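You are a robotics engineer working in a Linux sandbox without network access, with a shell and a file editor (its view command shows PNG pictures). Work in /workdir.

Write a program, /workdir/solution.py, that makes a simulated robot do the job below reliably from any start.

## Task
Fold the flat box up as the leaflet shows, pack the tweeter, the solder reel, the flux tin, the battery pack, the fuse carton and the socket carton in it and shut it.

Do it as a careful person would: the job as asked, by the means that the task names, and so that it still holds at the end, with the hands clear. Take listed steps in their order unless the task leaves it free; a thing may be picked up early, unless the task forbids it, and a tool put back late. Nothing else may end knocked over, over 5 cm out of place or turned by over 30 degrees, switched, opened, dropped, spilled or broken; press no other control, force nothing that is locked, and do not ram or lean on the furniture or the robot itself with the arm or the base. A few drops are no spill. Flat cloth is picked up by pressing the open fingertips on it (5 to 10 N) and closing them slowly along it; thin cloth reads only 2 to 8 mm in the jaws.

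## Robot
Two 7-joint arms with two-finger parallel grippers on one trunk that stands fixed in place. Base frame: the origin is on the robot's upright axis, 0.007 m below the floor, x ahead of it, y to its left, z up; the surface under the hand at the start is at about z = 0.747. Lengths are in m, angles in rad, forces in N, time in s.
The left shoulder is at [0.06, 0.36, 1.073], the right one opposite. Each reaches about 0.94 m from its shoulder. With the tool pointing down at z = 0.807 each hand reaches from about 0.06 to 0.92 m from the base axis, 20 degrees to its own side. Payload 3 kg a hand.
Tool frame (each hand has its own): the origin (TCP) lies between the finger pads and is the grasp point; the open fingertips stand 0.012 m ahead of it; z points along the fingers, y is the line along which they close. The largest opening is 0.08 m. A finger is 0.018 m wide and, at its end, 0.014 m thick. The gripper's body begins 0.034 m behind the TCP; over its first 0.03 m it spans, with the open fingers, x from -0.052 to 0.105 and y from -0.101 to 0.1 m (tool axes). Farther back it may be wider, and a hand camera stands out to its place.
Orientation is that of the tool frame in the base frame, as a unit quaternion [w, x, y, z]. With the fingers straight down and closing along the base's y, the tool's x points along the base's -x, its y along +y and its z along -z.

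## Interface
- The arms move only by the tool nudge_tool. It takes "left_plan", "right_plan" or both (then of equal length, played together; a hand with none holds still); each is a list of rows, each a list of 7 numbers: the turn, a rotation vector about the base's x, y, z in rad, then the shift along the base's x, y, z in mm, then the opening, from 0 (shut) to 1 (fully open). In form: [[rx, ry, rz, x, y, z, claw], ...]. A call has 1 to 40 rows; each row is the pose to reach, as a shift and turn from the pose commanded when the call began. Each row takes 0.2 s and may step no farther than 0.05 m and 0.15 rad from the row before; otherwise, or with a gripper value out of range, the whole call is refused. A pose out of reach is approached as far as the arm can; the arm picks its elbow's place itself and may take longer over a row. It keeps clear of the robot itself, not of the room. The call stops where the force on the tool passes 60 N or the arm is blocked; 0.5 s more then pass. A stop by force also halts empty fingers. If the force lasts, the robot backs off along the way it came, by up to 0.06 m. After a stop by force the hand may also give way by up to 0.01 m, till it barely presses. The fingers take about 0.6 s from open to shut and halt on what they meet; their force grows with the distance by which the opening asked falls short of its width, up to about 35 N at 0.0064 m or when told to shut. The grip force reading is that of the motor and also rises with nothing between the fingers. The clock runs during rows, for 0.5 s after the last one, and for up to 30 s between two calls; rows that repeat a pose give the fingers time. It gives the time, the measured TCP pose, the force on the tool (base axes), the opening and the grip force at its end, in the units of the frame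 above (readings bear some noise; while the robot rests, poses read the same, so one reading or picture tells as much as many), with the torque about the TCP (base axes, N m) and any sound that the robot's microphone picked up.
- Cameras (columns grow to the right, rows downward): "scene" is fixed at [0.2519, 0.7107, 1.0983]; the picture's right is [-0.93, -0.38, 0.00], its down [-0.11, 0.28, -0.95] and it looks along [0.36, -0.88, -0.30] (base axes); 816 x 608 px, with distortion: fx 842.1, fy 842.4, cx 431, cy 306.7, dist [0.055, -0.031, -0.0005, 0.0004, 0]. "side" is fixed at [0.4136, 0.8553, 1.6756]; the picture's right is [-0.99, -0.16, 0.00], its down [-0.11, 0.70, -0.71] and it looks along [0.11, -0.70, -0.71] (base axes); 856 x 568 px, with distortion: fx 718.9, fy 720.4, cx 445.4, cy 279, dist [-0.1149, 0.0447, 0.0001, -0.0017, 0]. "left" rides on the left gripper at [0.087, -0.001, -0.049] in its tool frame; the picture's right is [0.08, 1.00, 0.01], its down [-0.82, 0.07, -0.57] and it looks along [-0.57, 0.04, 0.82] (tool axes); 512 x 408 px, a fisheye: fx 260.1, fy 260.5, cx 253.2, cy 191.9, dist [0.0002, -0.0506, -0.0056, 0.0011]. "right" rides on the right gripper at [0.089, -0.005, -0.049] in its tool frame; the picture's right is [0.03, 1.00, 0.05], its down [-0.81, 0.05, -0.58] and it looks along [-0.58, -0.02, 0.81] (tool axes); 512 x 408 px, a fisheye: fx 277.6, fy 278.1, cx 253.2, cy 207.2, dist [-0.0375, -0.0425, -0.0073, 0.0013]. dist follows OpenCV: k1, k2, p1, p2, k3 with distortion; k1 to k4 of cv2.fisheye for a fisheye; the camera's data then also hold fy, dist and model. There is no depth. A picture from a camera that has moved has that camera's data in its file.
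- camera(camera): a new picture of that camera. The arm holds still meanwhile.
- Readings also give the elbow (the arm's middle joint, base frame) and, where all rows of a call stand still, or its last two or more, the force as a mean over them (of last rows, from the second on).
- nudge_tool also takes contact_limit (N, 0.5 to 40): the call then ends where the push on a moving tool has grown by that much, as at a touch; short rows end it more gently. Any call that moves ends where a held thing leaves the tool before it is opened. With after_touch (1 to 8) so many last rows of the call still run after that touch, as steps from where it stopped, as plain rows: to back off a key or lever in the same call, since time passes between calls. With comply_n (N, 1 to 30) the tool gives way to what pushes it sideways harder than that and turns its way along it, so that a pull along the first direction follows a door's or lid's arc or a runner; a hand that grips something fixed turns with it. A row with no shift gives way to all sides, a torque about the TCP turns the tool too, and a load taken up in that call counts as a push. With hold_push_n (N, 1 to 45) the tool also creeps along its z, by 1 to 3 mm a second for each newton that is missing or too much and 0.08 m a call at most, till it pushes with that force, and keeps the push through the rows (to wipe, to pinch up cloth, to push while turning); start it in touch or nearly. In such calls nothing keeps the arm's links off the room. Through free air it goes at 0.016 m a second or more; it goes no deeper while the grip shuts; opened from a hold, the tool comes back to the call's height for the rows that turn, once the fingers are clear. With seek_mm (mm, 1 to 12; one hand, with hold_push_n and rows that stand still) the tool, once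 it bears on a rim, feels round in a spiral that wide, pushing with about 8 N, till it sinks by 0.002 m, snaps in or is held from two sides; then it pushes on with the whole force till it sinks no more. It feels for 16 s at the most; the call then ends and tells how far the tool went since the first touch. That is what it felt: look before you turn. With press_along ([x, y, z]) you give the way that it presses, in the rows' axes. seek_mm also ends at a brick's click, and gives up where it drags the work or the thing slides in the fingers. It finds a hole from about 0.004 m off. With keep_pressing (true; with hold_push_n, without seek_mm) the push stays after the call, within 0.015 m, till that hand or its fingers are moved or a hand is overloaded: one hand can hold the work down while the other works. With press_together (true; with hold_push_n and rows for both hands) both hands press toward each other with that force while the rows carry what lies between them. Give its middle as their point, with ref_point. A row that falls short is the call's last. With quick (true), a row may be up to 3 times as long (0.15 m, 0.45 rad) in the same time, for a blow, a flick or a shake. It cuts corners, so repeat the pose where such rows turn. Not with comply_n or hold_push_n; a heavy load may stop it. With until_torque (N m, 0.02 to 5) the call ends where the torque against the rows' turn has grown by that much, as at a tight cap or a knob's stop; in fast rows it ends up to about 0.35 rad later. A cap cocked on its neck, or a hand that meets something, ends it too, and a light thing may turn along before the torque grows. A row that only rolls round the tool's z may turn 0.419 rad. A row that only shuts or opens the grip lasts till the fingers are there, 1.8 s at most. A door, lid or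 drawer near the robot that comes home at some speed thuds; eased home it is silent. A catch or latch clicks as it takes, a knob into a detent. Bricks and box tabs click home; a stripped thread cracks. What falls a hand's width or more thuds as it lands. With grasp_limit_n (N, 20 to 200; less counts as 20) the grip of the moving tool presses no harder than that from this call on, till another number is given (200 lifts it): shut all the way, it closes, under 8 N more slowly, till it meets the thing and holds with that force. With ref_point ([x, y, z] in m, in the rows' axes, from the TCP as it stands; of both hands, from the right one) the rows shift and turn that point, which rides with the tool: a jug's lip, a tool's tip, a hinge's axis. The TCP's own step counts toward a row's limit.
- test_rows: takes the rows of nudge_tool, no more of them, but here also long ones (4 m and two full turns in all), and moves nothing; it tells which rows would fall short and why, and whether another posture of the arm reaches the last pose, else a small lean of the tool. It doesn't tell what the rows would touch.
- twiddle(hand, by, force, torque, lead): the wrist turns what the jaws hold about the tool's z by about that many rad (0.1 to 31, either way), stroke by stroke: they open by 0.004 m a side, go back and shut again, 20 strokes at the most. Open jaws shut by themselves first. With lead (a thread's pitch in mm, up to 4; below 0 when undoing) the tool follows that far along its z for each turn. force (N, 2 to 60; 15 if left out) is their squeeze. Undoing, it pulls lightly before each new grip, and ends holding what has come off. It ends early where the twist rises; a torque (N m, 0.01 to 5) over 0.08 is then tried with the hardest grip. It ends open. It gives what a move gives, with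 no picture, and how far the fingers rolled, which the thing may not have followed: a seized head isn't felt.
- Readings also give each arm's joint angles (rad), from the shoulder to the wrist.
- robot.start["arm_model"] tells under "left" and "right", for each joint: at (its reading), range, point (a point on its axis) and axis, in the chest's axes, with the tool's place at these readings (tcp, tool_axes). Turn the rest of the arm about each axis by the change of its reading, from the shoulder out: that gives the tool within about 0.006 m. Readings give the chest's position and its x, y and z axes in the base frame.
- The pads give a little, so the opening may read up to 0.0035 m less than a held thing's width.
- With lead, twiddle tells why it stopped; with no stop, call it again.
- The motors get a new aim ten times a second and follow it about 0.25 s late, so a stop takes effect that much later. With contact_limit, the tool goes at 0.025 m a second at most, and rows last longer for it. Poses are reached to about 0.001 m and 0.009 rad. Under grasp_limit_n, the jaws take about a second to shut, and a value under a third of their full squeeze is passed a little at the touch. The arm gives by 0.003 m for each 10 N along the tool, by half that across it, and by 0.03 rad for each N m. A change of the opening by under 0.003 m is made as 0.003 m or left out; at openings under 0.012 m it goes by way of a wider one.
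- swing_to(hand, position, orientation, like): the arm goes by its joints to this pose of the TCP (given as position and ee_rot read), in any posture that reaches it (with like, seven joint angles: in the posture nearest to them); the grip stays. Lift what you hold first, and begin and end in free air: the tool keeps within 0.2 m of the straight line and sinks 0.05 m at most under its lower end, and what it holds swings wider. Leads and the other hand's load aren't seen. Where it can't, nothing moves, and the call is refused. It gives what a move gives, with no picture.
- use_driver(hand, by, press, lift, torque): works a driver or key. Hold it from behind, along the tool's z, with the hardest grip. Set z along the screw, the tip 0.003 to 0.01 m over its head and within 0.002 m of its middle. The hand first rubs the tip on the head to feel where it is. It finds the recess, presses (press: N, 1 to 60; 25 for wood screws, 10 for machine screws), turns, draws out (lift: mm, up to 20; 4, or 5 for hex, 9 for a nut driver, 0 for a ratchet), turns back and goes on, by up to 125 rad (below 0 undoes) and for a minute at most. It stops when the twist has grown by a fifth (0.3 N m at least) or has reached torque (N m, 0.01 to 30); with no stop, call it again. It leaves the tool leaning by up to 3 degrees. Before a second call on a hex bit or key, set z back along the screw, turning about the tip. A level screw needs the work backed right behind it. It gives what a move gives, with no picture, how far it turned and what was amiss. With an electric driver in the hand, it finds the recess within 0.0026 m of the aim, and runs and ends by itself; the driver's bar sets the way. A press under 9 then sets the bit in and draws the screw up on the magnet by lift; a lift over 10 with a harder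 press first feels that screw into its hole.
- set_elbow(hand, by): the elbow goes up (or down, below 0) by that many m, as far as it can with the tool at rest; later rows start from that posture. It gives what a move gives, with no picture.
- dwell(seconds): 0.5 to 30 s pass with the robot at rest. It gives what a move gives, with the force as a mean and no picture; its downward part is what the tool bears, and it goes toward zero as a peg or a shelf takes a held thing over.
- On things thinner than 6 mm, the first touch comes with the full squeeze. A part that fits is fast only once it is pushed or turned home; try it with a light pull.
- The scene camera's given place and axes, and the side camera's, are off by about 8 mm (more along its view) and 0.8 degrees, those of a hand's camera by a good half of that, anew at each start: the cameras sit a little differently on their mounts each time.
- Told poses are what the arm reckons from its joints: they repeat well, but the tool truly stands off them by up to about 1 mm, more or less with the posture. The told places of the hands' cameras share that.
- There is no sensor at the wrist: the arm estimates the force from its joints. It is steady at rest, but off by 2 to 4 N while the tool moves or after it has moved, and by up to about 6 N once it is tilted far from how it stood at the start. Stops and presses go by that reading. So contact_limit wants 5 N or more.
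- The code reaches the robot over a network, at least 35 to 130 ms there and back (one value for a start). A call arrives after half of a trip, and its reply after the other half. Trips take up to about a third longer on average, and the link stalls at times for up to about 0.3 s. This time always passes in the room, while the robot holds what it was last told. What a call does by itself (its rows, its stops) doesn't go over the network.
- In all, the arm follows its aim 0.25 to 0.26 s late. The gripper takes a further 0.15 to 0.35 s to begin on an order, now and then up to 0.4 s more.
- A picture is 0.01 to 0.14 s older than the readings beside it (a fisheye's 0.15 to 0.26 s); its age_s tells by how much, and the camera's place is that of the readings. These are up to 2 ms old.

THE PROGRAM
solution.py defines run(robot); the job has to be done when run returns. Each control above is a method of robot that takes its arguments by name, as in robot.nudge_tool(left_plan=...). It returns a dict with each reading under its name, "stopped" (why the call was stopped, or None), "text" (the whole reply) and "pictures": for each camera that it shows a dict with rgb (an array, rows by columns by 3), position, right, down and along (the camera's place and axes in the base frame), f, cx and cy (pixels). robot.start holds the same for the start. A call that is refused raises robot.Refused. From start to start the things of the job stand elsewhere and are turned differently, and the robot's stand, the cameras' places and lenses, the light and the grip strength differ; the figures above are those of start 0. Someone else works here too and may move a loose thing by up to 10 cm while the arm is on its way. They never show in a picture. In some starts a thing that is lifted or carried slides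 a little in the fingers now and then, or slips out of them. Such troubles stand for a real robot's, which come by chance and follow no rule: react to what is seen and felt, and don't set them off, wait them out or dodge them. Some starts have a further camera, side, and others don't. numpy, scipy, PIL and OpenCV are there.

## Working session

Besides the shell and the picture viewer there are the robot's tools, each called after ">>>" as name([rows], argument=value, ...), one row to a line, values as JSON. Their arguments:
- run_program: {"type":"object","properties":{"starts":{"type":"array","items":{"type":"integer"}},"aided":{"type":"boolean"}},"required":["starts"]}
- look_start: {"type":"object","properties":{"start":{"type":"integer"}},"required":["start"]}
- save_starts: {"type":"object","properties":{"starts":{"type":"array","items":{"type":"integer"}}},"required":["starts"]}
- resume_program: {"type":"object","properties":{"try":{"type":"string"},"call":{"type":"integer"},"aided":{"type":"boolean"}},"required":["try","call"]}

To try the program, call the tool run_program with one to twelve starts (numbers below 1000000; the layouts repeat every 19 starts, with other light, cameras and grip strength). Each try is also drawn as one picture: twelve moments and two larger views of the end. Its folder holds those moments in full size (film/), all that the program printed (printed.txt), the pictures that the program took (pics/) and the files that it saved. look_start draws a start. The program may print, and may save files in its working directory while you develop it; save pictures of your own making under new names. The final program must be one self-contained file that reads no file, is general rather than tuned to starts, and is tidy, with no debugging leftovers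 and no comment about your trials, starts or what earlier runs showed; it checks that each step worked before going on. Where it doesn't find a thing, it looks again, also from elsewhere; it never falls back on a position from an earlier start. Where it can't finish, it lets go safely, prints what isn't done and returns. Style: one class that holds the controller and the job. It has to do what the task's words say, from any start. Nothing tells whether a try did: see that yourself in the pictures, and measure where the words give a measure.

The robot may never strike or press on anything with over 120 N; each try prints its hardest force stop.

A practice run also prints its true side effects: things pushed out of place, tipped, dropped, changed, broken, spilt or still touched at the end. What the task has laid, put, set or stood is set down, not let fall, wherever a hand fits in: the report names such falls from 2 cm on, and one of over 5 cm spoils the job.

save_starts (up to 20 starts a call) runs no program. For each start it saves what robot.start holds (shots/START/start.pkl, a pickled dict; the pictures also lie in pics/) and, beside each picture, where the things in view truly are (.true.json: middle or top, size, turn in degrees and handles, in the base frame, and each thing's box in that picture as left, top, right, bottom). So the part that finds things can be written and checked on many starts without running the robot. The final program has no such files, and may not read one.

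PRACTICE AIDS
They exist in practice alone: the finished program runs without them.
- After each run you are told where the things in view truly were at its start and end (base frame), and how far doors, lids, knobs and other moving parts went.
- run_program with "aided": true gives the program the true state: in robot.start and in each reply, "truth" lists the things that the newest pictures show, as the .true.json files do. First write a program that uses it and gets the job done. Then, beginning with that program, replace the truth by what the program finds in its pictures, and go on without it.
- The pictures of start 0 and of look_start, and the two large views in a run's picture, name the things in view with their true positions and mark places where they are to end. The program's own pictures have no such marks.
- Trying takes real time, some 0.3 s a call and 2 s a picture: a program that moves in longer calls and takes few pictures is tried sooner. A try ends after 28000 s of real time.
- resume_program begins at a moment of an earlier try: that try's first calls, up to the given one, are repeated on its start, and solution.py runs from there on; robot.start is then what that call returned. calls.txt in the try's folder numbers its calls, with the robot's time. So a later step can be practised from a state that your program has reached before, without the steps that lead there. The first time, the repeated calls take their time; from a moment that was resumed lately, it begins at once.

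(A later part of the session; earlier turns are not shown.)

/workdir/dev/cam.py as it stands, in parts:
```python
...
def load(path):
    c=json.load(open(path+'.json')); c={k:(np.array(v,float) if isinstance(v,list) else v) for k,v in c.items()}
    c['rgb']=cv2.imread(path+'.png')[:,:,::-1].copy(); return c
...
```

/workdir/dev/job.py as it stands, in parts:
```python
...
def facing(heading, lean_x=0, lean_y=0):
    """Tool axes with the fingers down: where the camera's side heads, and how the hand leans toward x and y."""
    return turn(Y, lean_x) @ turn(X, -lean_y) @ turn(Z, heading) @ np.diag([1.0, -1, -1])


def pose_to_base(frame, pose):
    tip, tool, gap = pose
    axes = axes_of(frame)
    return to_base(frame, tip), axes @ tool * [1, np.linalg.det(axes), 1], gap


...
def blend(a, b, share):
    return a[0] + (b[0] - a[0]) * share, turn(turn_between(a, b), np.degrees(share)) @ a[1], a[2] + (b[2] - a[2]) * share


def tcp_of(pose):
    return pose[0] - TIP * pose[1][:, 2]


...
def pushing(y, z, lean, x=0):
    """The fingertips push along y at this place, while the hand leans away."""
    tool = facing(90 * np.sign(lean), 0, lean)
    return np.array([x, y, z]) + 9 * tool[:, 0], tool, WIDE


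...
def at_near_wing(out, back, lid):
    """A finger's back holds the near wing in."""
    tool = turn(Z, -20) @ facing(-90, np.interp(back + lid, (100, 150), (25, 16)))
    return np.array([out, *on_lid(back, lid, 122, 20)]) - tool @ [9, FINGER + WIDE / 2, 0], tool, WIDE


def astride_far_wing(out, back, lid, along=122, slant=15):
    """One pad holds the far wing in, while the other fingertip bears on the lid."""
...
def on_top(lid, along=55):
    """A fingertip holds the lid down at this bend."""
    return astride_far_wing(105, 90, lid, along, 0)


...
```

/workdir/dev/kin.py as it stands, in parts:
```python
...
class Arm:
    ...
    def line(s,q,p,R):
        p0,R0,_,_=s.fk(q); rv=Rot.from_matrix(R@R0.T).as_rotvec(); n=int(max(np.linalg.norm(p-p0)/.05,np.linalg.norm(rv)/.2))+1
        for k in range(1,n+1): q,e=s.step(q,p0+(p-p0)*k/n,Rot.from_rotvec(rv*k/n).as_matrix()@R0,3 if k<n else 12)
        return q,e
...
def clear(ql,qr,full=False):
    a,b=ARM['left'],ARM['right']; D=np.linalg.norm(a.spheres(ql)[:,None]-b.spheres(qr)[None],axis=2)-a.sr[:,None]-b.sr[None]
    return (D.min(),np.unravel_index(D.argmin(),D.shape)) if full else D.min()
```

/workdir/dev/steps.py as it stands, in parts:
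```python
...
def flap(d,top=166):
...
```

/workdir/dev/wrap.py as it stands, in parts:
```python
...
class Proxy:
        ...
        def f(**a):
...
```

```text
truly, at the end (base frame, m): flat box middle [0.588, 0.028, 0.742], turned 170.0 degrees; tweeter middle [0.582, -0.011, 0.755], turned 169.0 degrees; flat box inside top [0.588, 0.027, 0.744], turned 170.0 degrees; solder reel middle [0.631, -0.016, 0.753], turned -121.0 degrees; flux tin middle [0.532, -0.001, 0.753], turned -103.0 degrees; battery pack middle [0.592, 0.052, 0.752], turned 171.0 degrees; fuse carton middle [0.91, -0.404, 0.751], turned -100.0 degrees; socket carton middle [0.626, -0.516, 0.751], turned -15.0 degrees; yellow jack plug middle [0.572, 0.372, 0.748], turned 165.0 degrees; flat box right front ear middle [0.534, 0.117, 0.765], turned to 89.6 degrees (shut 90.0, open 0.0); flat box left lid wing middle [0.654, -0.188, 0.774], turned to 58.2 degrees (shut 90.0, open 0.0); green jack plug middle [0.662, 0.416, 0.748], turned -176.0 degrees; red jack plug middle [0.628, 0.485, 0.748], turned 153.0 degrees; flat box wall top middle [0.601, 0.106, 0.788], turned to 87.1 degrees (shut 90.0, open 0.0); leaflet middle [0.974, -0.051, 0.874], turned -96.0 degrees; flat box front wall middle [0.602, 0.109, 0.765], turned to 89.3 degrees (shut 90.0, open 0.0)
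truly, parts that move: flat box right lid wing turns from 90 (shut) to 0 (open) degrees: 0 at the start, 0 to 93.4 on the way, 48.9 at the end; flat box right front ear turns from 90 (shut) to 0 (open) degrees: -0 at the start, -11.9 to 138.8 on the way, 89.6 at the end; flat box lid turns from 90 (shut) to 0 (open) degrees: 0 at the start, 0 to 10.6 on the way, 3.9 at the end; flat box right back ear turns from 90 (shut) to 0 (open) degrees: 0 at the start, -12.2 to 159 on the way, 91.9 at the end; flat box back wall turns from 90 (shut) to 0 (open) degrees: -0 at the start, -0.1 to 6.1 on the way, 5.6 at the end; flat box lid flap turns from 90 (shut) to 0 (open) degrees: 0 at the start, 0 to 158.4 on the way, 93.3 at the end; flat box inner wall turns from 90 (shut) to 0 (open) degrees: 0 at the start, 0 to 109.2 on the way, 91.9 at the end; flat box wall top turns from 90 (shut) to 0 (open) degrees: -0 at the start, -0 to 98.7 on the way, 87.1 at the end
[ 426.7 -641.5  741.4  176. ] [560.9  20.  741.4 176. ]
Setback in packing the fuse carton: the fuse carton was not found
Setback in packing the fuse carton: out of reach
Setback in packing the fuse carton: out of reach
Setback in packing the fuse carton: out of reach
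Setback in packing the fuse carton: out of reach
Setback in packing the fuse carton: out of reach
Setback in packing the fuse carton: out of reach
packing the fuse carton

start 31: the program ran to its end; ended at 2402 s after 1210 calls; force stops 1, the hardest at 62 N; side effects: sp jacks broken; picture: runs/113_start31/film.png
truly, at the start (base frame, m): flat box middle [0.527, -0.051, 0.741], turned 174.0 degrees; tweeter middle [0.691, -0.343, 0.75], turned 4.0 degrees; flat box inside top [0.526, -0.052, 0.742], turned 174.0 degrees; solder reel middle [0.399, -0.419, 0.749], turned -60.0 degrees; flux tin middle [0.443, 0.271, 0.749], turned -109.0 degrees; battery pack middle [0.52, -0.442, 0.748], turned -2.0 degrees; fuse carton middle [0.712, 0.135, 0.748], turned 166.0 degrees; socket carton middle [0.501, 0.164, 0.749], turned -160.0 degrees; flat box inner wall middle [0.543, 0.104, 0.741], turned to 0.0 degrees (shut 90.0, open 0.0); flat box wall top middle [0.54, 0.079, 0.741], turned to -0.0 degrees (shut 90.0, open 0.0); flat box front wall middle [0.538, 0.053, 0.741], turned to -0.0 degrees (shut 90.0, open 0.0); flat box right front ear middle [0.42, 0.068, 0.741], turned to -0.0 degrees (shut 90.0, open 0.0); flat box lid flap middle [0.495, -0.347, 0.741], turned to 0.0 degrees (shut 90.0, open 0.0); flat box left front ear middle [0.656, 0.043, 0.741], turned to -0.0 degrees (shut 90.0, open 0.0); flat box left lid wing middle [0.613, -0.267, 0.741], turned to 0.0 degrees (shut 90.0, open 0.0); flat box lid middle [0.505, -0.253, 0.741], turned to 0.0 degrees (shut 90.0, open 0.0)
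truly, at the end (base frame, m): flat box middle [0.531, 0.016, 0.741], turned -172.0 degrees; tweeter middle [0.536, -0.028, 0.753], turned 13.0 degrees; flat box inside top [0.531, 0.014, 0.742], turned -172.0 degrees; solder reel middle [0.585, -0.017, 0.752], turned -77.0 degrees; flux tin middle [0.485, -0.034, 0.752], turned -55.0 degrees; battery pack middle [0.526, 0.036, 0.751], turned 8.0 degrees; fuse carton middle [0.467, 0.026, 0.751], turned -172.0 degrees; socket carton middle [0.587, 0.045, 0.752], turned -172.0 degrees; flat box lid middle [0.532, 0.011, 0.785], turned to 90.1 degrees (shut 90.0, open 0.0); flat box wall top middle [0.52, 0.093, 0.786], turned to 86.6 degrees (shut 90.0, open 0.0); flat box lid flap middle [0.522, 0.085, 0.766], turned to 95.0 degrees (shut 90.0, open 0.0); flat box inner wall middle [0.521, 0.09, 0.764], turned to 92.4 degrees (shut 90.0, open 0.0); flat box front wall middle [0.52, 0.097, 0.763], turned to 89.3 degrees (shut 90.0, open 0.0); flat box left lid wing middle [0.623, 0.026, 0.767], turned to 87.5 degrees (shut 90.0, open 0.0); flat box right lid wing middle [0.439, 0.001, 0.767], turned to 87.5 degrees (shut 90.0, open 0.0); flat box left front ear middle [0.588, 0.102, 0.763], turned to 89.6 degrees (shut 90.0, open 0.0)
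truly, parts that move: flat box inner wall turns from 90 (shut) to 0 (open) degrees: 0 at the start, 0 to 109.4 on the way, 92.4 at the end; flat box wall top turns from 90 (shut) to 0 (open) degrees: -0 at the start, -0 to 97.8 on the way, 86.6 at the end; flat box front wall turns from 90 (shut) to 0 (open) degrees: -0 at the start, -0 to 93.3 on the way, 89.3 at the end; flat box right front ear turns from 90 (shut) to 0 (open) degrees: -0 at the start, -14.4 to 138.6 on the way, 89.6 at the end; flat box lid flap turns from 90 (shut) to 0 (open) degrees: 0 at the start, 0 to 161.5 on the way, 95 at the end; flat box left front ear turns from 90 (shut) to 0 (open) degrees: -0 at the start, -17.9 to 138.7 on the way, 89.6 at the end; flat box left lid wing turns from 90 (shut) to 0 (open) degrees: 0 at the start, 0 to 102.4 on the way, 87.5 at the end; flat box lid turns from 90 (shut) to 0 (open) degrees: 0 at the start, 0 to 90.1 on the way, 90.1 at the end
[ 327.  -680.   739.3  180. ] [439.   30.  739.3 180. ]
Setback in locking the front wall: stopped in row 3 (left hand): the force on the tool passed its limit at 62 N (the readings are from after the stop); the commanded pose is now the measured one
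Setback in packing the tweeter: the tweeter was not found
Setback in packing the tweeter: the tweeter was not found

start 32: the program ran to its end; ended at 2715 s after 1245 calls; force stops 0; side effects: none; picture: runs/113_start32/film.png
truly, at the start (base frame, m): flat box middle [0.555, 0.038, 0.732], turned -12.0 degrees; tweeter middle [0.694, -0.28, 0.742], turned 163.0 degrees; flat box inside top [0.555, 0.04, 0.733], turned -12.0 degrees; solder reel middle [0.801, 0.329, 0.741], turned -79.0 degrees; flux tin middle [0.443, 0.279, 0.74], turned 2.0 degrees; battery pack middle [0.509, 0.425, 0.739], turned 175.0 degrees; fuse carton middle [0.558, -0.331, 0.74], turned 123.0 degrees; socket carton middle [0.635, -0.415, 0.741], turned 57.0 degrees; flat box back wall middle [0.577, 0.14, 0.732], turned to -0.0 degrees (shut 90.0, open 0.0); flat box lid middle [0.597, 0.237, 0.732], turned to 0.0 degrees (shut 90.0, open 0.0); flat box left back ear middle [0.46, 0.165, 0.732], turned to 0.0 degrees (shut 90.0, open 0.0); flat box left lid wing middle [0.491, 0.263, 0.732], turned to 0.0 degrees (shut 90.0, open 0.0); flat box lid flap middle [0.617, 0.33, 0.732], turned to 0.0 degrees (shut 90.0, open 0.0); flat box left side middle [0.438, 0.063, 0.732], turned to 0.0 degrees (shut 90.0, open 0.0); flat box right lid wing middle [0.705, 0.218, 0.732], turned to 0.0 degrees (shut 90.0, open 0.0); flat box right back ear middle [0.693, 0.115, 0.732], turned to 0.0 degrees (shut 90.0, open 0.0)
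truly, at the end (base frame, m): flat box middle [0.566, -0.116, 0.732], turned 2.0 degrees; tweeter middle [0.564, -0.071, 0.745], turned 154.0 degrees; flat box inside top [0.565, -0.114, 0.733], turned 2.0 degrees; solder reel middle [0.613, -0.072, 0.744], turned -18.0 degrees; flux tin middle [0.514, -0.074, 0.743], turned -18.0 degrees; battery pack middle [0.565, -0.139, 0.742], turned -177.0 degrees; fuse carton middle [0.505, -0.14, 0.743], turned -178.0 degrees; socket carton middle [0.625, -0.138, 0.744], turned 2.0 degrees; flat box lid middle [0.565, -0.111, 0.776], turned to 90.1 degrees (shut 90.0, open 0.0); flat box wall top middle [0.568, -0.194, 0.777], turned to 91.2 degrees (shut 90.0, open 0.0); flat box lid flap middle [0.568, -0.186, 0.757], turned to 94.0 degrees (shut 90.0, open 0.0); flat box inner wall middle [0.568, -0.19, 0.755], turned to 87.9 degrees (shut 90.0, open 0.0); flat box front wall middle [0.568, -0.197, 0.755], turned to 89.3 degrees (shut 90.0, open 0.0); flat box right lid wing middle [0.658, -0.111, 0.759], turned to 87.5 degrees (shut 90.0, open 0.0); flat box left lid wing middle [0.473, -0.117, 0.759], turned to 87.5 degrees (shut 90.0, open 0.0); flat box right front ear middle [0.636, -0.192, 0.755], turned to 89.6 degrees (shut 90.0, open 0.0)
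truly, parts that move: flat box back wall turns from 90 (shut) to 0 (open) degrees: -0 at the start, -0.1 to 91 on the way, 90.6 at the end; flat box lid turns from 90 (shut) to 0 (open) degrees: 0 at the start, -1.5 to 90.1 on the way, 90.1 at the end; flat box left back ear turns from 90 (shut) to 0 (open) degrees: 0 at the start, -15.8 to 158.5 on the way, 91 at the end; flat box left lid wing turns from 90 (shut) to 0 (open) degrees: 0 at the start, 0 to 112.6 on the way, 87.5 at the end; flat box lid flap turns from 90 (shut) to 0 (open) degrees: 0 at the start, -4.2 to 159.6 on the way, 94 at the end; flat box left side turns from 90 (shut) to 0 (open) degrees: 0 at the start, 0 to 143.3 on the way, 89.1 at the end; flat box right lid wing turns from 90 (shut) to 0 (open) degrees: 0 at the start, 0 to 108 on the way, 87.5 at the end; flat box right back ear turns from 90 (shut) to 0 (open) degrees: 0 at the start, -17.5 to 157.3 on the way, 91 at the end
[ 478.6 -540.8  730.9  187. ] [511.2 -90.  730.9 367. ]
Carrying the socket carton: stopped in row 6 (right hand): the force on the tool changed by as much as was asked; the commanded pose now lies on the row's line, as far along as the tool got
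Carrying the socket carton: stopped in row 5 (right hand): the force on the tool changed by as much as was asked; the commanded pose now lies on the row's line, as far along as the tool got
Setback in packing the socket carton: stopped in row 3 (right hand): the held thing left the tool; the commanded pose is now the measured one

start 33: the program ran to its end; ended at 1616 s after 803 calls; force stops 0; side effects: none; picture: runs/113_start33/film.png
truly, at the start (base frame, m): flat box middle [0.672, -0.007, 0.744], turned -180.0 degrees; tweeter middle [0.489, 0.066, 0.753], turned 110.0 degrees; flat box inside top [0.672, -0.008, 0.745], turned -180.0 degrees; solder reel middle [0.523, -0.246, 0.751], turned -41.0 degrees; flux tin middle [0.526, -0.443, 0.751], turned 130.0 degrees; battery pack middle [0.677, 0.278, 0.75], turned 32.0 degrees; fuse carton middle [0.585, 0.302, 0.751], turned -143.0 degrees; socket carton middle [0.793, -0.33, 0.752], turned -46.0 degrees; flat box inner wall middle [0.672, 0.149, 0.744], turned to 0.0 degrees (shut 90.0, open 0.0); flat box wall top middle [0.672, 0.123, 0.744], turned to -0.0 degrees (shut 90.0, open 0.0); flat box lid flap middle [0.674, -0.305, 0.744], turned to 0.0 degrees (shut 90.0, open 0.0); flat box right lid wing middle [0.564, -0.213, 0.744], turned to 0.0 degrees (shut 90.0, open 0.0); flat box right front ear middle [0.553, 0.099, 0.744], turned to -0.0 degrees (shut 90.0, open 0.0); flat box front wall middle [0.672, 0.098, 0.744], turned to -0.0 degrees (shut 90.0, open 0.0); flat box lid middle [0.673, -0.21, 0.744], turned to 0.0 degrees (shut 90.0, open 0.0); flat box right side middle [0.553, -0.007, 0.744], turned to 0.0 degrees (shut 90.0, open 0.0)
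truly, at the end (base frame, m): flat box middle [0.554, 0.019, 0.744], turned -173.0 degrees; tweeter middle [0.559, -0.025, 0.756], turned 151.0 degrees; flat box inside top [0.554, 0.018, 0.745], turned -173.0 degrees; solder reel middle [0.603, -0.017, 0.754], turned -76.0 degrees; flux tin middle [0.51, -0.029, 0.754], turned -177.0 degrees; battery pack middle [0.549, 0.041, 0.753], turned 5.0 degrees; fuse carton middle [0.491, 0.035, 0.754], turned -173.0 degrees; socket carton middle [0.608, 0.05, 0.755], turned 6.0 degrees; flat box lid middle [0.554, 0.015, 0.788], turned to 90.1 degrees (shut 90.0, open 0.0); flat box wall top middle [0.544, 0.097, 0.789], turned to 87.9 degrees (shut 90.0, open 0.0); flat box lid flap middle [0.545, 0.089, 0.769], turned to 94.7 degrees (shut 90.0, open 0.0); flat box inner wall middle [0.545, 0.093, 0.767], turned to 91.2 degrees (shut 90.0, open 0.0); flat box front wall middle [0.544, 0.1, 0.766], turned to 89.3 degrees (shut 90.0, open 0.0); flat box right lid wing middle [0.462, 0.006, 0.77], turned to 87.5 degrees (shut 90.0, open 0.0); flat box left lid wing middle [0.646, 0.029, 0.77], turned to 87.5 degrees (shut 90.0, open 0.0); flat box right front ear middle [0.476, 0.089, 0.767], turned to 89.6 degrees (shut 90.0, open 0.0)
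truly, parts that move: flat box inner wall turns from 90 (shut) to 0 (open) degrees: 0 at the start, -0.1 to 102.8 on the way, 91.2 at the end; flat box wall top turns from 90 (shut) to 0 (open) degrees: -0 at the start, -0.1 to 98.5 on the way, 87.9 at the end; flat box lid flap turns from 90 (shut) to 0 (open) degrees: 0 at the start, 0 to 160.7 on the way, 94.7 at the end; flat box right lid wing turns from 90 (shut) to 0 (open) degrees: 0 at the start, 0 to 113.7 on the way, 87.5 at the end; flat box right front ear turns from 90 (shut) to 0 (open) degrees: -0 at the start, -20.4 to 138.8 on the way, 89.6 at the end; flat box front wall turns from 90 (shut) to 0 (open) degrees: -0 at the start, -0 to 94 on the way, 89.3 at the end; flat box lid turns from 90 (shut) to 0 (open) degrees: 0 at the start, 0 to 90.1 on the way, 90.1 at the end; flat box right side turns from 90 (shut) to 0 (open) degrees: 0 at the start, 0 to 145.2 on the way, 89.1 at the end
[ 469.1 -569.6  742.3  183. ] [525.7  30.  742.3 183. ]

start 34: the program ran to its end; ended at 1911 s after 926 calls; force stops 0; side effects: none; picture: runs/113_start34/film.png
truly, at the start (base frame, m): flat box middle [0.625, -0.066, 0.749], turned -172.0 degrees; tweeter middle [0.507, 0.227, 0.757], turned -139.0 degrees; flat box inside top [0.626, -0.067, 0.75], turned -172.0 degrees; solder reel middle [0.694, -0.443, 0.758], turned 102.0 degrees; flux tin middle [0.763, 0.136, 0.756], turned -8.0 degrees; battery pack middle [0.554, -0.494, 0.756], turned 16.0 degrees; fuse carton middle [0.66, 0.265, 0.756], turned 53.0 degrees; socket carton middle [0.5, -0.303, 0.757], turned 67.0 degrees; flat box inner wall middle [0.604, 0.088, 0.749], turned to 0.0 degrees (shut 90.0, open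 0.0); flat box wall top middle [0.607, 0.063, 0.749], turned to -0.0 degrees (shut 90.0, open 0.0); flat box front wall middle [0.611, 0.038, 0.749], turned to -0.0 degrees (shut 90.0, open 0.0); flat box right front ear middle [0.493, 0.023, 0.749], turned to -0.0 degrees (shut 90.0, open 0.0); flat box left front ear middle [0.728, 0.057, 0.749], turned to -0.0 degrees (shut 90.0, open 0.0); flat box right lid wing middle [0.546, -0.285, 0.749], turned to 0.0 degrees (shut 90.0, open 0.0); flat box right side middle [0.507, -0.082, 0.749], turned to 0.0 degrees (shut 90.0, open 0.0); flat box left side middle [0.743, -0.049, 0.749], turned to 0.0 degrees (shut 90.0, open 0.0)
truly, at the end (base frame, m): flat box middle [0.567, 0.062, 0.749], turned -174.0 degrees; tweeter middle [0.571, 0.018, 0.76], turned -111.0 degrees; flat box inside top [0.567, 0.06, 0.75], turned -174.0 degrees; solder reel middle [0.62, 0.027, 0.761], turned 134.0 degrees; flux tin middle [0.521, 0.013, 0.759], turned 30.0 degrees; battery pack middle [0.564, 0.082, 0.759], turned 5.0 degrees; fuse carton middle [0.505, 0.077, 0.759], turned 7.0 degrees; socket carton middle [0.622, 0.09, 0.76], turned 6.0 degrees; flat box lid middle [0.568, 0.056, 0.793], turned to 91.8 degrees (shut 90.0, open 0.0); flat box wall top middle [0.559, 0.14, 0.794], turned to 90.2 degrees (shut 90.0, open 0.0); flat box lid flap middle [0.56, 0.131, 0.774], turned to 93.3 degrees (shut 90.0, open 0.0); flat box inner wall middle [0.559, 0.136, 0.772], turned to 88.9 degrees (shut 90.0, open 0.0); flat box front wall middle [0.558, 0.143, 0.771], turned to 89.3 degrees (shut 90.0, open 0.0); flat box left lid wing middle [0.66, 0.069, 0.776], turned to 87.5 degrees (shut 90.0, open 0.0); flat box right lid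 wing middle [0.475, 0.049, 0.776], turned to 87.5 degrees (shut 90.0, open 0.0); flat box left front ear middle [0.627, 0.147, 0.772], turned to 89.6 degrees (shut 90.0, open 0.0)
truly, parts that move: flat box inner wall turns from 90 (shut) to 0 (open) degrees: 0 at the start, 0 to 110.8 on the way, 88.9 at the end; flat box wall top turns from 90 (shut) to 0 (open) degrees: -0 at the start, -0.1 to 98.1 on the way, 90.2 at the end; flat box front wall turns from 90 (shut) to 0 (open) degrees: -0 at the start, -0 to 93.4 on the way, 89.3 at the end; flat box right front ear turns from 90 (shut) to 0 (open) degrees: -0 at the start, -15.2 to 140 on the way, 89.6 at the end; flat box left front ear turns from 90 (shut) to 0 (open) degrees: -0 at the start, -20.7 to 138.3 on the way, 89.6 at the end; flat box right lid wing turns from 90 (shut) to 0 (open) degrees: 0 at the start, 0 to 114.1 on the way, 87.5 at the end; flat box right side turns from 90 (shut) to 0 (open) degrees: 0 at the start, 0 to 143.4 on the way, 89.1 at the end; flat box left side turns from 90 (shut) to 0 (open) degrees: 0 at the start, 0 to 145.5 on the way, 89.2 at the end
[ 458.3 -648.5  747.4  181. ] [534.5  30.  747.4 181. ]
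Carrying the flux tin: stopped in row 6 (left hand): the force on the tool changed by as much as was asked; the commanded pose now lies on the row's line, as far along as the tool got
Setback in packing the fuse carton: stopped in row 5 (left hand): the held thing left the tool; the commanded pose is now the measured one

start 35: the program ran to its end; ended at 1579 s after 809 calls; force stops 0; side effects: none; picture: runs/113_start35/film.png
truly, at the start (base frame, m): flat box middle [0.563, 0.021, 0.742], turned -173.0 degrees; tweeter middle [0.629, -0.316, 0.752], turned 96.0 degrees; flat box inside top [0.563, 0.02, 0.743], turned -173.0 degrees; solder reel middle [0.476, 0.327, 0.75], turned 78.0 degrees; flux tin middle [0.56, -0.401, 0.749], turned 67.0 degrees; battery pack middle [0.645, -0.414, 0.748], turned -15.0 degrees; fuse carton middle [0.582, 0.405, 0.749], turned 172.0 degrees; socket carton middle [0.407, 0.272, 0.75], turned -101.0 degrees; flat box right lid wing middle [0.479, -0.196, 0.742], turned to 0.0 degrees (shut 90.0, open 0.0); flat box lid middle [0.587, -0.181, 0.742], turned to 0.0 degrees (shut 90.0, open 0.0); flat box right back ear middle [0.457, -0.096, 0.742], turned to 0.0 degrees (shut 90.0, open 0.0); flat box lid flap middle [0.598, -0.275, 0.742], turned to 0.0 degrees (shut 90.0, open 0.0); flat box back wall middle [0.575, -0.082, 0.742], turned to -0.0 degrees (shut 90.0, open 0.0); flat box inner wall middle [0.545, 0.176, 0.742], turned to 0.0 degrees (shut 90.0, open 0.0); flat box left front ear middle [0.669, 0.141, 0.742], turned to -0.0 degrees (shut 90.0, open 0.0); flat box wall top middle [0.548, 0.15, 0.742], turned to -0.0 degrees (shut 90.0, open 0.0)
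truly, at the end (base frame, m): flat box middle [0.554, 0.031, 0.742], turned -175.0 degrees; tweeter middle [0.558, -0.011, 0.755], turned 102.0 degrees; flat box inside top [0.554, 0.029, 0.743], turned -175.0 degrees; solder reel middle [0.605, -0.005, 0.753], turned 48.0 degrees; flux tin middle [0.508, -0.013, 0.752], turned 107.0 degrees; battery pack middle [0.552, 0.053, 0.751], turned 5.0 degrees; fuse carton middle [0.496, 0.048, 0.752], turned -175.0 degrees; socket carton middle [0.613, 0.058, 0.753], turned 5.0 degrees; flat box lid middle [0.555, 0.024, 0.786], turned to 92.5 degrees (shut 90.0, open 0.0); flat box wall top middle [0.547, 0.109, 0.787], turned to 87.0 degrees (shut 90.0, open 0.0); flat box lid flap middle [0.548, 0.099, 0.767], turned to 93.4 degrees (shut 90.0, open 0.0); flat box inner wall middle [0.548, 0.105, 0.765], turned to 92.0 degrees (shut 90.0, open 0.0); flat box front wall middle [0.547, 0.112, 0.764], turned to 89.3 degrees (shut 90.0, open 0.0); flat box left lid wing middle [0.647, 0.035, 0.769], turned to 87.5 degrees (shut 90.0, open 0.0); flat box right lid wing middle [0.462, 0.019, 0.769], turned to 87.5 degrees (shut 90.0, open 0.0); flat box left front ear middle [0.615, 0.115, 0.765], turned to 89.6 degrees (shut 90.0, open 0.0)
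truly, parts that move: flat box right lid wing turns from 90 (shut) to 0 (open) degrees: 0 at the start, 0 to 109.1 on the way, 87.5 at the end; flat box lid turns from 90 (shut) to 0 (open) degrees: 0 at the start, 0 to 92.5 on the way, 92.5 at the end; flat box right back ear turns from 90 (shut) to 0 (open) degrees: 0 at the start, -12.9 to 158.9 on the way, 91.7 at the end; flat box lid flap turns from 90 (shut) to 0 (open) degrees: 0 at the start, 0 to 158.7 on the way, 93.4 at the end; flat box back wall turns from 90 (shut) to 0 (open) degrees: -0 at the start, -0.1 to 90.5 on the way, 86.8 at the end; flat box inner wall turns from 90 (shut) to 0 (open) degrees: 0 at the start, 0 to 109.2 on the way, 92 at the end; flat box left front ear turns from 90 (shut) to 0 (open) degrees: -0 at the start, -19 to 139.7 on the way, 89.6 at the end; flat box wall top turns from 90 (shut) to 0 (open) degrees: -0 at the start, -0 to 98.7 on the way, 87 at the end
[ 374.3 -583.8  740.6  185. ] [480.6  30.  740.6 185. ]

start 36: the program ran to its end; ended at 2101 s after 1021 calls; force stops 0; side effects: none; picture: runs/113_start36/film.png
truly, at the start (base frame, m): flat box middle [0.537, 0.028, 0.733], turned -178.0 degrees; tweeter middle [0.383, -0.386, 0.742], turned 95.0 degrees; flat box inside top [0.537, 0.026, 0.734], turned -178.0 degrees; solder reel middle [0.482, 0.296, 0.741], turned 94.0 degrees; flux tin middle [0.77, 0.231, 0.74], turned 97.0 degrees; battery pack middle [0.617, -0.356, 0.739], turned -167.0 degrees; fuse carton middle [0.397, -0.219, 0.741], turned 92.0 degrees; socket carton middle [0.686, 0.33, 0.742], turned 131.0 degrees; flat box lid flap middle [0.545, -0.27, 0.733], turned to 0.0 degrees (shut 90.0, open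 0.0); flat box lid middle [0.543, -0.175, 0.733], turned to 0.0 degrees (shut 90.0, open 0.0); flat box right lid wing middle [0.434, -0.181, 0.733], turned to 0.0 degrees (shut 90.0, open 0.0); flat box inner wall middle [0.533, 0.184, 0.733], turned to 0.0 degrees (shut 90.0, open 0.0); flat box left lid wing middle [0.652, -0.175, 0.733], turned to 0.0 degrees (shut 90.0, open 0.0); flat box wall top middle [0.534, 0.158, 0.733], turned to -0.0 degrees (shut 90.0, open 0.0); flat box front wall middle [0.534, 0.132, 0.733], turned to -0.0 degrees (shut 90.0, open 0.0); flat box right front ear middle [0.415, 0.132, 0.733], turned to -0.0 degrees (shut 90.0, open 0.0)
truly, at the end (base frame, m): flat box middle [0.549, 0.07, 0.733], turned 177.0 degrees; tweeter middle [0.548, 0.027, 0.745], turned 92.0 degrees; flat box inside top [0.549, 0.069, 0.734], turned 177.0 degrees; solder reel middle [0.596, 0.029, 0.744], turned 68.0 degrees; flux tin middle [0.497, 0.031, 0.743], turned -152.0 degrees; battery pack middle [0.55, 0.091, 0.742], turned 176.0 degrees; fuse carton middle [0.49, 0.094, 0.744], turned -3.0 degrees; socket carton middle [0.611, 0.088, 0.745], turned 177.0 degrees; flat box lid middle [0.549, 0.063, 0.777], turned to 93.2 degrees (shut 90.0, open 0.0); flat box wall top middle [0.553, 0.149, 0.778], turned to 87.8 degrees (shut 90.0, open 0.0); flat box lid flap middle [0.553, 0.138, 0.757], turned to 94.8 degrees (shut 90.0, open 0.0); flat box inner wall middle [0.553, 0.145, 0.756], turned to 91.3 degrees (shut 90.0, open 0.0); flat box front wall middle [0.553, 0.152, 0.755], turned to 89.3 degrees (shut 90.0, open 0.0); flat box left lid wing middle [0.642, 0.062, 0.759], turned to 87.5 degrees (shut 90.0, open 0.0); flat box right lid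 wing middle [0.456, 0.071, 0.759], turned to 87.5 degrees (shut 90.0, open 0.0); flat box back wall middle [0.545, -0.012, 0.755], turned to 87.6 degrees (shut 90.0, open 0.0)
truly, parts that move: flat box lid flap turns from 90 (shut) to 0 (open) degrees: 0 at the start, 0 to 161.3 on the way, 94.8 at the end; flat box lid turns from 90 (shut) to 0 (open) degrees: 0 at the start, 0 to 93.2 on the way, 93.2 at the end; flat box right lid wing turns from 90 (shut) to 0 (open) degrees: 0 at the start, 0 to 109.9 on the way, 87.5 at the end; flat box inner wall turns from 90 (shut) to 0 (open) degrees: 0 at the start, 0 to 104.5 on the way, 91.3 at the end; flat box left lid wing turns from 90 (shut) to 0 (open) degrees: 0 at the start, 0 to 105.6 on the way, 87.5 at the end; flat box wall top turns from 90 (shut) to 0 (open) degrees: -0 at the start, -0 to 98.8 on the way, 87.8 at the end; flat box front wall turns from 90 (shut) to 0 (open) degrees: -0 at the start, -0 to 93.7 on the way, 89.3 at the end; flat box right front ear turns from 90 (shut) to 0 (open) degrees: -0 at the start, -8 to 139.1 on the way, 89.6 at the end
[ 306.6 -581.   731.   176. ] [461.3  30.  731.  176. ]
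Setback in folding the near side: out of reach
Carrying the flux tin: stopped in row 6 (left hand): the held thing left the tool; the commanded pose is now the measured one
Setback in packing the fuse carton: stopped in row 5 (right hand): the held thing left the tool; the commanded pose is now the measured one

start 37: the program ran to its end; ended at 1625 s after 813 calls; force stops 1, the hardest at 63 N; side effects: none; picture: runs/113_start37/film.png
truly, at the start (base frame, m): flat box middle [0.567, 0.058, 0.739], turned 137.0 degrees; tweeter middle [0.49, 0.313, 0.748], turned 67.0 degrees; flat box inside top [0.566, 0.057, 0.74], turned 137.0 degrees; solder reel middle [0.658, -0.327, 0.747], turned -33.0 degrees; flux tin middle [0.739, -0.334, 0.746], turned -22.0 degrees; battery pack middle [0.755, 0.306, 0.745], turned -126.0 degrees; fuse carton middle [0.659, 0.33, 0.746], turned 45.0 degrees; socket carton middle [0.495, -0.377, 0.748], turned 42.0 degrees; flat box left lid wing middle [0.507, -0.167, 0.739], turned to 0.0 degrees (shut 90.0, open 0.0); flat box right side middle [0.48, 0.139, 0.739], turned to 0.0 degrees (shut 90.0, open 0.0); flat box right front ear middle [0.552, 0.217, 0.739], turned to -0.0 degrees (shut 90.0, open 0.0); flat box lid flap middle [0.364, -0.16, 0.739], turned to 0.0 degrees (shut 90.0, open 0.0); flat box lid middle [0.429, -0.091, 0.739], turned to -0.0 degrees (shut 90.0, open 0.0); flat box front wall middle [0.638, 0.135, 0.739], turned to -0.0 degrees (shut 90.0, open 0.0); flat box wall top middle [0.656, 0.153, 0.739], turned to -0.0 degrees (shut 90.0, open 0.0); flat box right back ear middle [0.409, 0.063, 0.739], turned to 0.0 degrees (shut 90.0, open 0.0)
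truly, at the end (base frame, m): flat box middle [0.568, 0.018, 0.739], turned -168.0 degrees; tweeter middle [0.576, -0.024, 0.751], turned 86.0 degrees; flat box inside top [0.569, 0.016, 0.74], turned -168.0 degrees; solder reel middle [0.623, -0.01, 0.75], turned -46.0 degrees; battery pack middle [0.563, 0.039, 0.748], turned -169.0 degrees; fuse carton middle [0.504, 0.027, 0.749], turned 12.0 degrees; socket carton middle [0.619, 0.052, 0.751], turned 11.0 degrees; flat box lid middle [0.57, 0.011, 0.783], turned to 92.6 degrees (shut 90.0, open 0.0); flat box wall top middle [0.552, 0.095, 0.784], turned to 87.1 degrees (shut 90.0, open 0.0); flat box lid flap middle [0.554, 0.084, 0.764], turned to 94.9 degrees (shut 90.0, open 0.0); flat box inner wall middle [0.553, 0.091, 0.762], turned to 92.0 degrees (shut 90.0, open 0.0); flat box front wall middle [0.551, 0.098, 0.761], turned to 89.3 degrees (shut 90.0, open 0.0); flat box left lid wing middle [0.66, 0.033, 0.765], turned to 87.5 degrees (shut 90.0, open 0.0); flat box right lid wing middle [0.478, -0.005, 0.765], turned to 87.5 degrees (shut 90.0, open 0.0); flat box left front ear middle [0.619, 0.109, 0.762], turned to 89.6 degrees (shut 90.0, open 0.0); flat box right front ear middle [0.485, 0.08, 0.762], turned to 89.6 degrees (shut 90.0, open 0.0)
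truly, parts that move: flat box left lid wing turns from 90 (shut) to 0 (open) degrees: 0 at the start, 0 to 106.7 on the way, 87.5 at the end; flat box right side turns from 90 (shut) to 0 (open) degrees: 0 at the start, 0 to 142.7 on the way, 89.1 at the end; flat box right front ear turns from 90 (shut) to 0 (open) degrees: -0 at the start, -13.5 to 138.9 on the way, 89.6 at the end; flat box lid flap turns from 90 (shut) to 0 (open) degrees: 0 at the start, -0.4 to 161.4 on the way, 94.9 at the end; flat box lid turns from 90 (shut) to 0 (open) degrees: -0 at the start, -0 to 92.6 on the way, 92.6 at the end; flat box front wall turns from 90 (shut) to 0 (open) degrees: -0 at the start, -0 to 93.2 on the way, 89.3 at the end; flat box wall top turns from 90 (shut) to 0 (open) degrees: -0 at the start, -0 to 98.6 on the way, 87.1 at the end; flat box right back ear turns from 90 (shut) to 0 (open) degrees: 0 at the start, -13.8 to 159.4 on the way, 92.1 at the end
[ 462.5 -628.3  737.2  185. ] [505.   30.  737.2 185. ]
Setback in moving the box within reach: stopped in row 25 (right hand): the force on the tool passed its limit at 63 N (the readings are from after the stop); the commanded pose is now the measured one
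Setback in packing the flux tin: the flux tin was missed
```

```bash
cd /workdir/dev
cat > ex.py <<'E'
from wrap import *; import kin,glob
A=np.array
for run,n in (('113_start25',872),('113_start32',1209),('113_start34',891),('113_start31',1189)):
    st=max(int(f.split('/')[-1][:-4]) for f in glob.glob(f'/workdir/runs/{run}/[0-9]*.pkl') if int(f.split('/')[-1][:-4])<n)
    D=pickle.load(open(f'/workdir/runs/{run}/{st}.pkl','rb')); box=D['box']; F,B=D['fore'],D['aft']; print(run,st,box,F)
    J={e[0]:e[2] for e in map(eval,open(f'/workdir/runs/{run}/joints.txt'))}
    for x,lean,z in ((0,-25,38),(20,-25,38),(0,-30,40),(20,-30,40),(35,-30,40)):
        Q=dict(zip(HANDS,map(A,J[n]))); out=[]
        def to(h,p):
            p=pose_to_base(box,p); Q[h],e=kin.ARM[h].line(Q[h],tcp_of(p)/1000,p[1]); out.append('%d'%(1000*kin.clear(*Q.values()))+('!' if e>1e-3 or Q[h][3]>2.72 else ''))
        to(B,astride_far_wing(102,90,64)); p=at_near_wing(130,90,64)
        for w in [(A([140,-140,70]),facing(-90,0,-10),80),pushing(-135,z,lean,x),pushing(-80,z,lean,x)]:
            for s in (.33,.67,1): to(F,blend(p,w,s))
            p=w
        out.append('|'); to(B,on_top(66,122)); to(B,on_top(79,122))
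        print(' ',x,lean,*out)
E
python ex.py
```

```text
113_start25 852 [499.5  29.8 749.6 176.2] left
  0 -25 89 75! 79! 94! 34 -9 -9 -23 -37 -47 | -38 -52
  20 -25 89 75! 79! 94! 40 -1 -6 -20 -32 -41 | -45 -61
  0 -30 89 75! 79! 94! 30 -6 8 -7 -23 -37 | -17 -29
  20 -30 89 75! 79! 94! 35 0 9 -6 -21 -34 | -24 -38
  35 -30 89 75! 79! 94! 39 5 11 -3 -18 -30 | -28 -42
113_start32 1190 [561.4 -90.1 730.9 367. ] right
  0 -25 89 75! 80! 101 97 101 102 89 70 53 | 55 43
  20 -25 89 75! 80! 101 98 103 107 90 72 54 | 55 43
  0 -30 89 75! 80! 101 99 106 111 94 76 58 | 64 50
  20 -30 89 75! 80! 101 100 108 113 95 77 59 | 64 50
  35 -30 89 75! 80! 101 102 110 115 97 80 63 | 66 53
113_start34 872 [563.9  29.1 747.4 180.9] left
  0 -25 89 75 79 91 82 88 106 89 70 53 | 55 43
  20 -25 89 75 79 91 85 92 107 90 72 54 | 55 43
  0 -30 89 75 79 91 88 99 112 94 76 58 | 64 50
  20 -30 89 75 79 91 91 103 113 95 77 59 | 64 50
  35 -30 89 75 79 91 94 106 115 97 80 63 | 66 53
113_start31 1170 [529.6  30.6 739.3 180. ] left
  0 -25 89 75 79! 92! 83 90 106 89 70 53 | 55 43
  20 -25 89 75 79! 92! 87 93 107 90 72 54 | 55 43
  0 -30 89 75 79! 92! 89 101 112 94 76 58 | 64 50
  20 -30 89 75 79! 92! 93 105 113 95 77 59 | 64 50
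  35 -30 89 75 79! 92! 95 108 115 97 80 63 | 66 53
```

```bash
cd /workdir/dev; cat > ex.py <<'E'
from wrap import *; import kin,glob
A=np.array
for run,n,st in (('113_start25',872,0),('113_start32',1209,0),('111_start20',998,'106_start20/972'),('113_start31',1189,0)):
    st=st or run+'/%d'%max(int(f.split('/')[-1][:-4]) for f in glob.glob(f'/workdir/runs/{run}/[0-9]*.pkl') if int(f.split('/')[-1][:-4])<n)
    D=pickle.load(open(f'/workdir/runs/{st}.pkl','rb')); box=D['box']; F,B=D['fore'],D['aft']; print(st,box,F)
    J={e[0]:e[2] for e in map(eval,open(f'/workdir/runs/{run}/joints.txt'))}
    for w0 in ((A([160,-125,70]),facing(-90),80),(A([170,-125,70]),facing(-90,-8),80),(A([165,-125,70]),facing(-90,-5,-8),80)):
        Q=dict(zip(HANDS,map(A,J[n]))); out=[]; x,lean,z=0,-28,39; m=0
        def to(h,p):
            global m
            p=pose_to_base(box,p); Q[h],e=kin.ARM[h].line(Q[h],tcp_of(p)/1000,p[1]); m=max(m,Q[h][3]); return '%d'%(1000*kin.clear(*Q.values()))+('!' if e>1e-3 else '')
        to(B,astride_far_wing(102,90,64)); p=at_near_wing(130,90,64)
        for w in [w0,pushing(-150,60,lean,x),pushing(-80,z,lean,x)]:
            out+=[to(F,blend(p,w,s)) for s in np.linspace(0,1,13)[1:]][2::3]
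            p=w
        out+=['|',to(B,on_top(66,122)),to(B,on_top(79,122))]
        print(' ',*out,'q4 %.2f'%m,Q[F])
E
python ex.py
```

```text
113_start25/852 [499.5  29.8 749.6 176.2] left
  80 76 77 74 65 21 -10 8 -6 -21 -33 -43 | -24 -37 q4 2.93 [-2.1 -0.5  2.6  2.3  1.4  0.7 -2.4]
  79 73 70 51 52 20 -10 8 -6 -21 -33 -43 | -24 -37 q4 2.93 [-2.2 -0.5  2.6  2.3  1.4  0.7 -2.4]
  79 76 82 79 69 19 -3 8 -6 -20 -33 -42 | -26 -39 q4 2.93 [-2.4 -0.4  2.9  2.3  1.3  0.6 -2.3]
113_start32/1190 [561.4 -90.1 730.9 367. ] right
  80 76 77 86 82 93 85 84 73 63 54 46 | 35 21 q4 2.80 [-0.6  0.8  0.8  2.2 -0.1  0.3 -1.6]
  79 73 76 70 77 91 76 79 67 57 48 40 | 30 16 q4 2.81 [-0.6  0.8  0.8  2.2 -0.   0.3 -1.6]
  79 76 82 95 91 100 107 103 92 83 72 56 | 55 41 q4 2.81 [-0.7  0.9  0.9  2.2 -0.3  0.4 -1.4]
106_start20/972 [559.4   1.1 748.6 185.9] left
  78 67 56 46 49 52 69 97 84 72 59 45 | 56 36 q4 2.65 [-0.5  0.8  0.8  2.3 -0.6  0.2 -0.8]
  73 56 42 28 36 45 68 97 84 72 59 45 | 56 36 q4 2.63 [-0.5  0.8  0.8  2.3 -0.5  0.2 -0.8]
  79 67 60 58 59 63 75 97 84 72 59 45 | 56 36 q4 2.69 [-0.5  0.8  0.8  2.3 -0.6  0.2 -0.8]
113_start31/1170 [529.6  30.6 739.3 180. ] left
  80 75 77 73 64 73 93 118 103 88 72 56 | 62 48 q4 2.77 [-0.7  0.9  0.9  2.3 -0.7  0.2 -0.9]
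  79 73 68 50 51 67 92 118 103 88 72 56 | 62 48 q4 2.75 [-0.7  0.9  0.9  2.3 -0.7  0.2 -0.9]
  79 76 82 78 76 84 100 118 103 88 72 56 | 62 48 q4 2.78 [-0.7  0.9  0.9  2.3 -0.8  0.2 -0.8]
```

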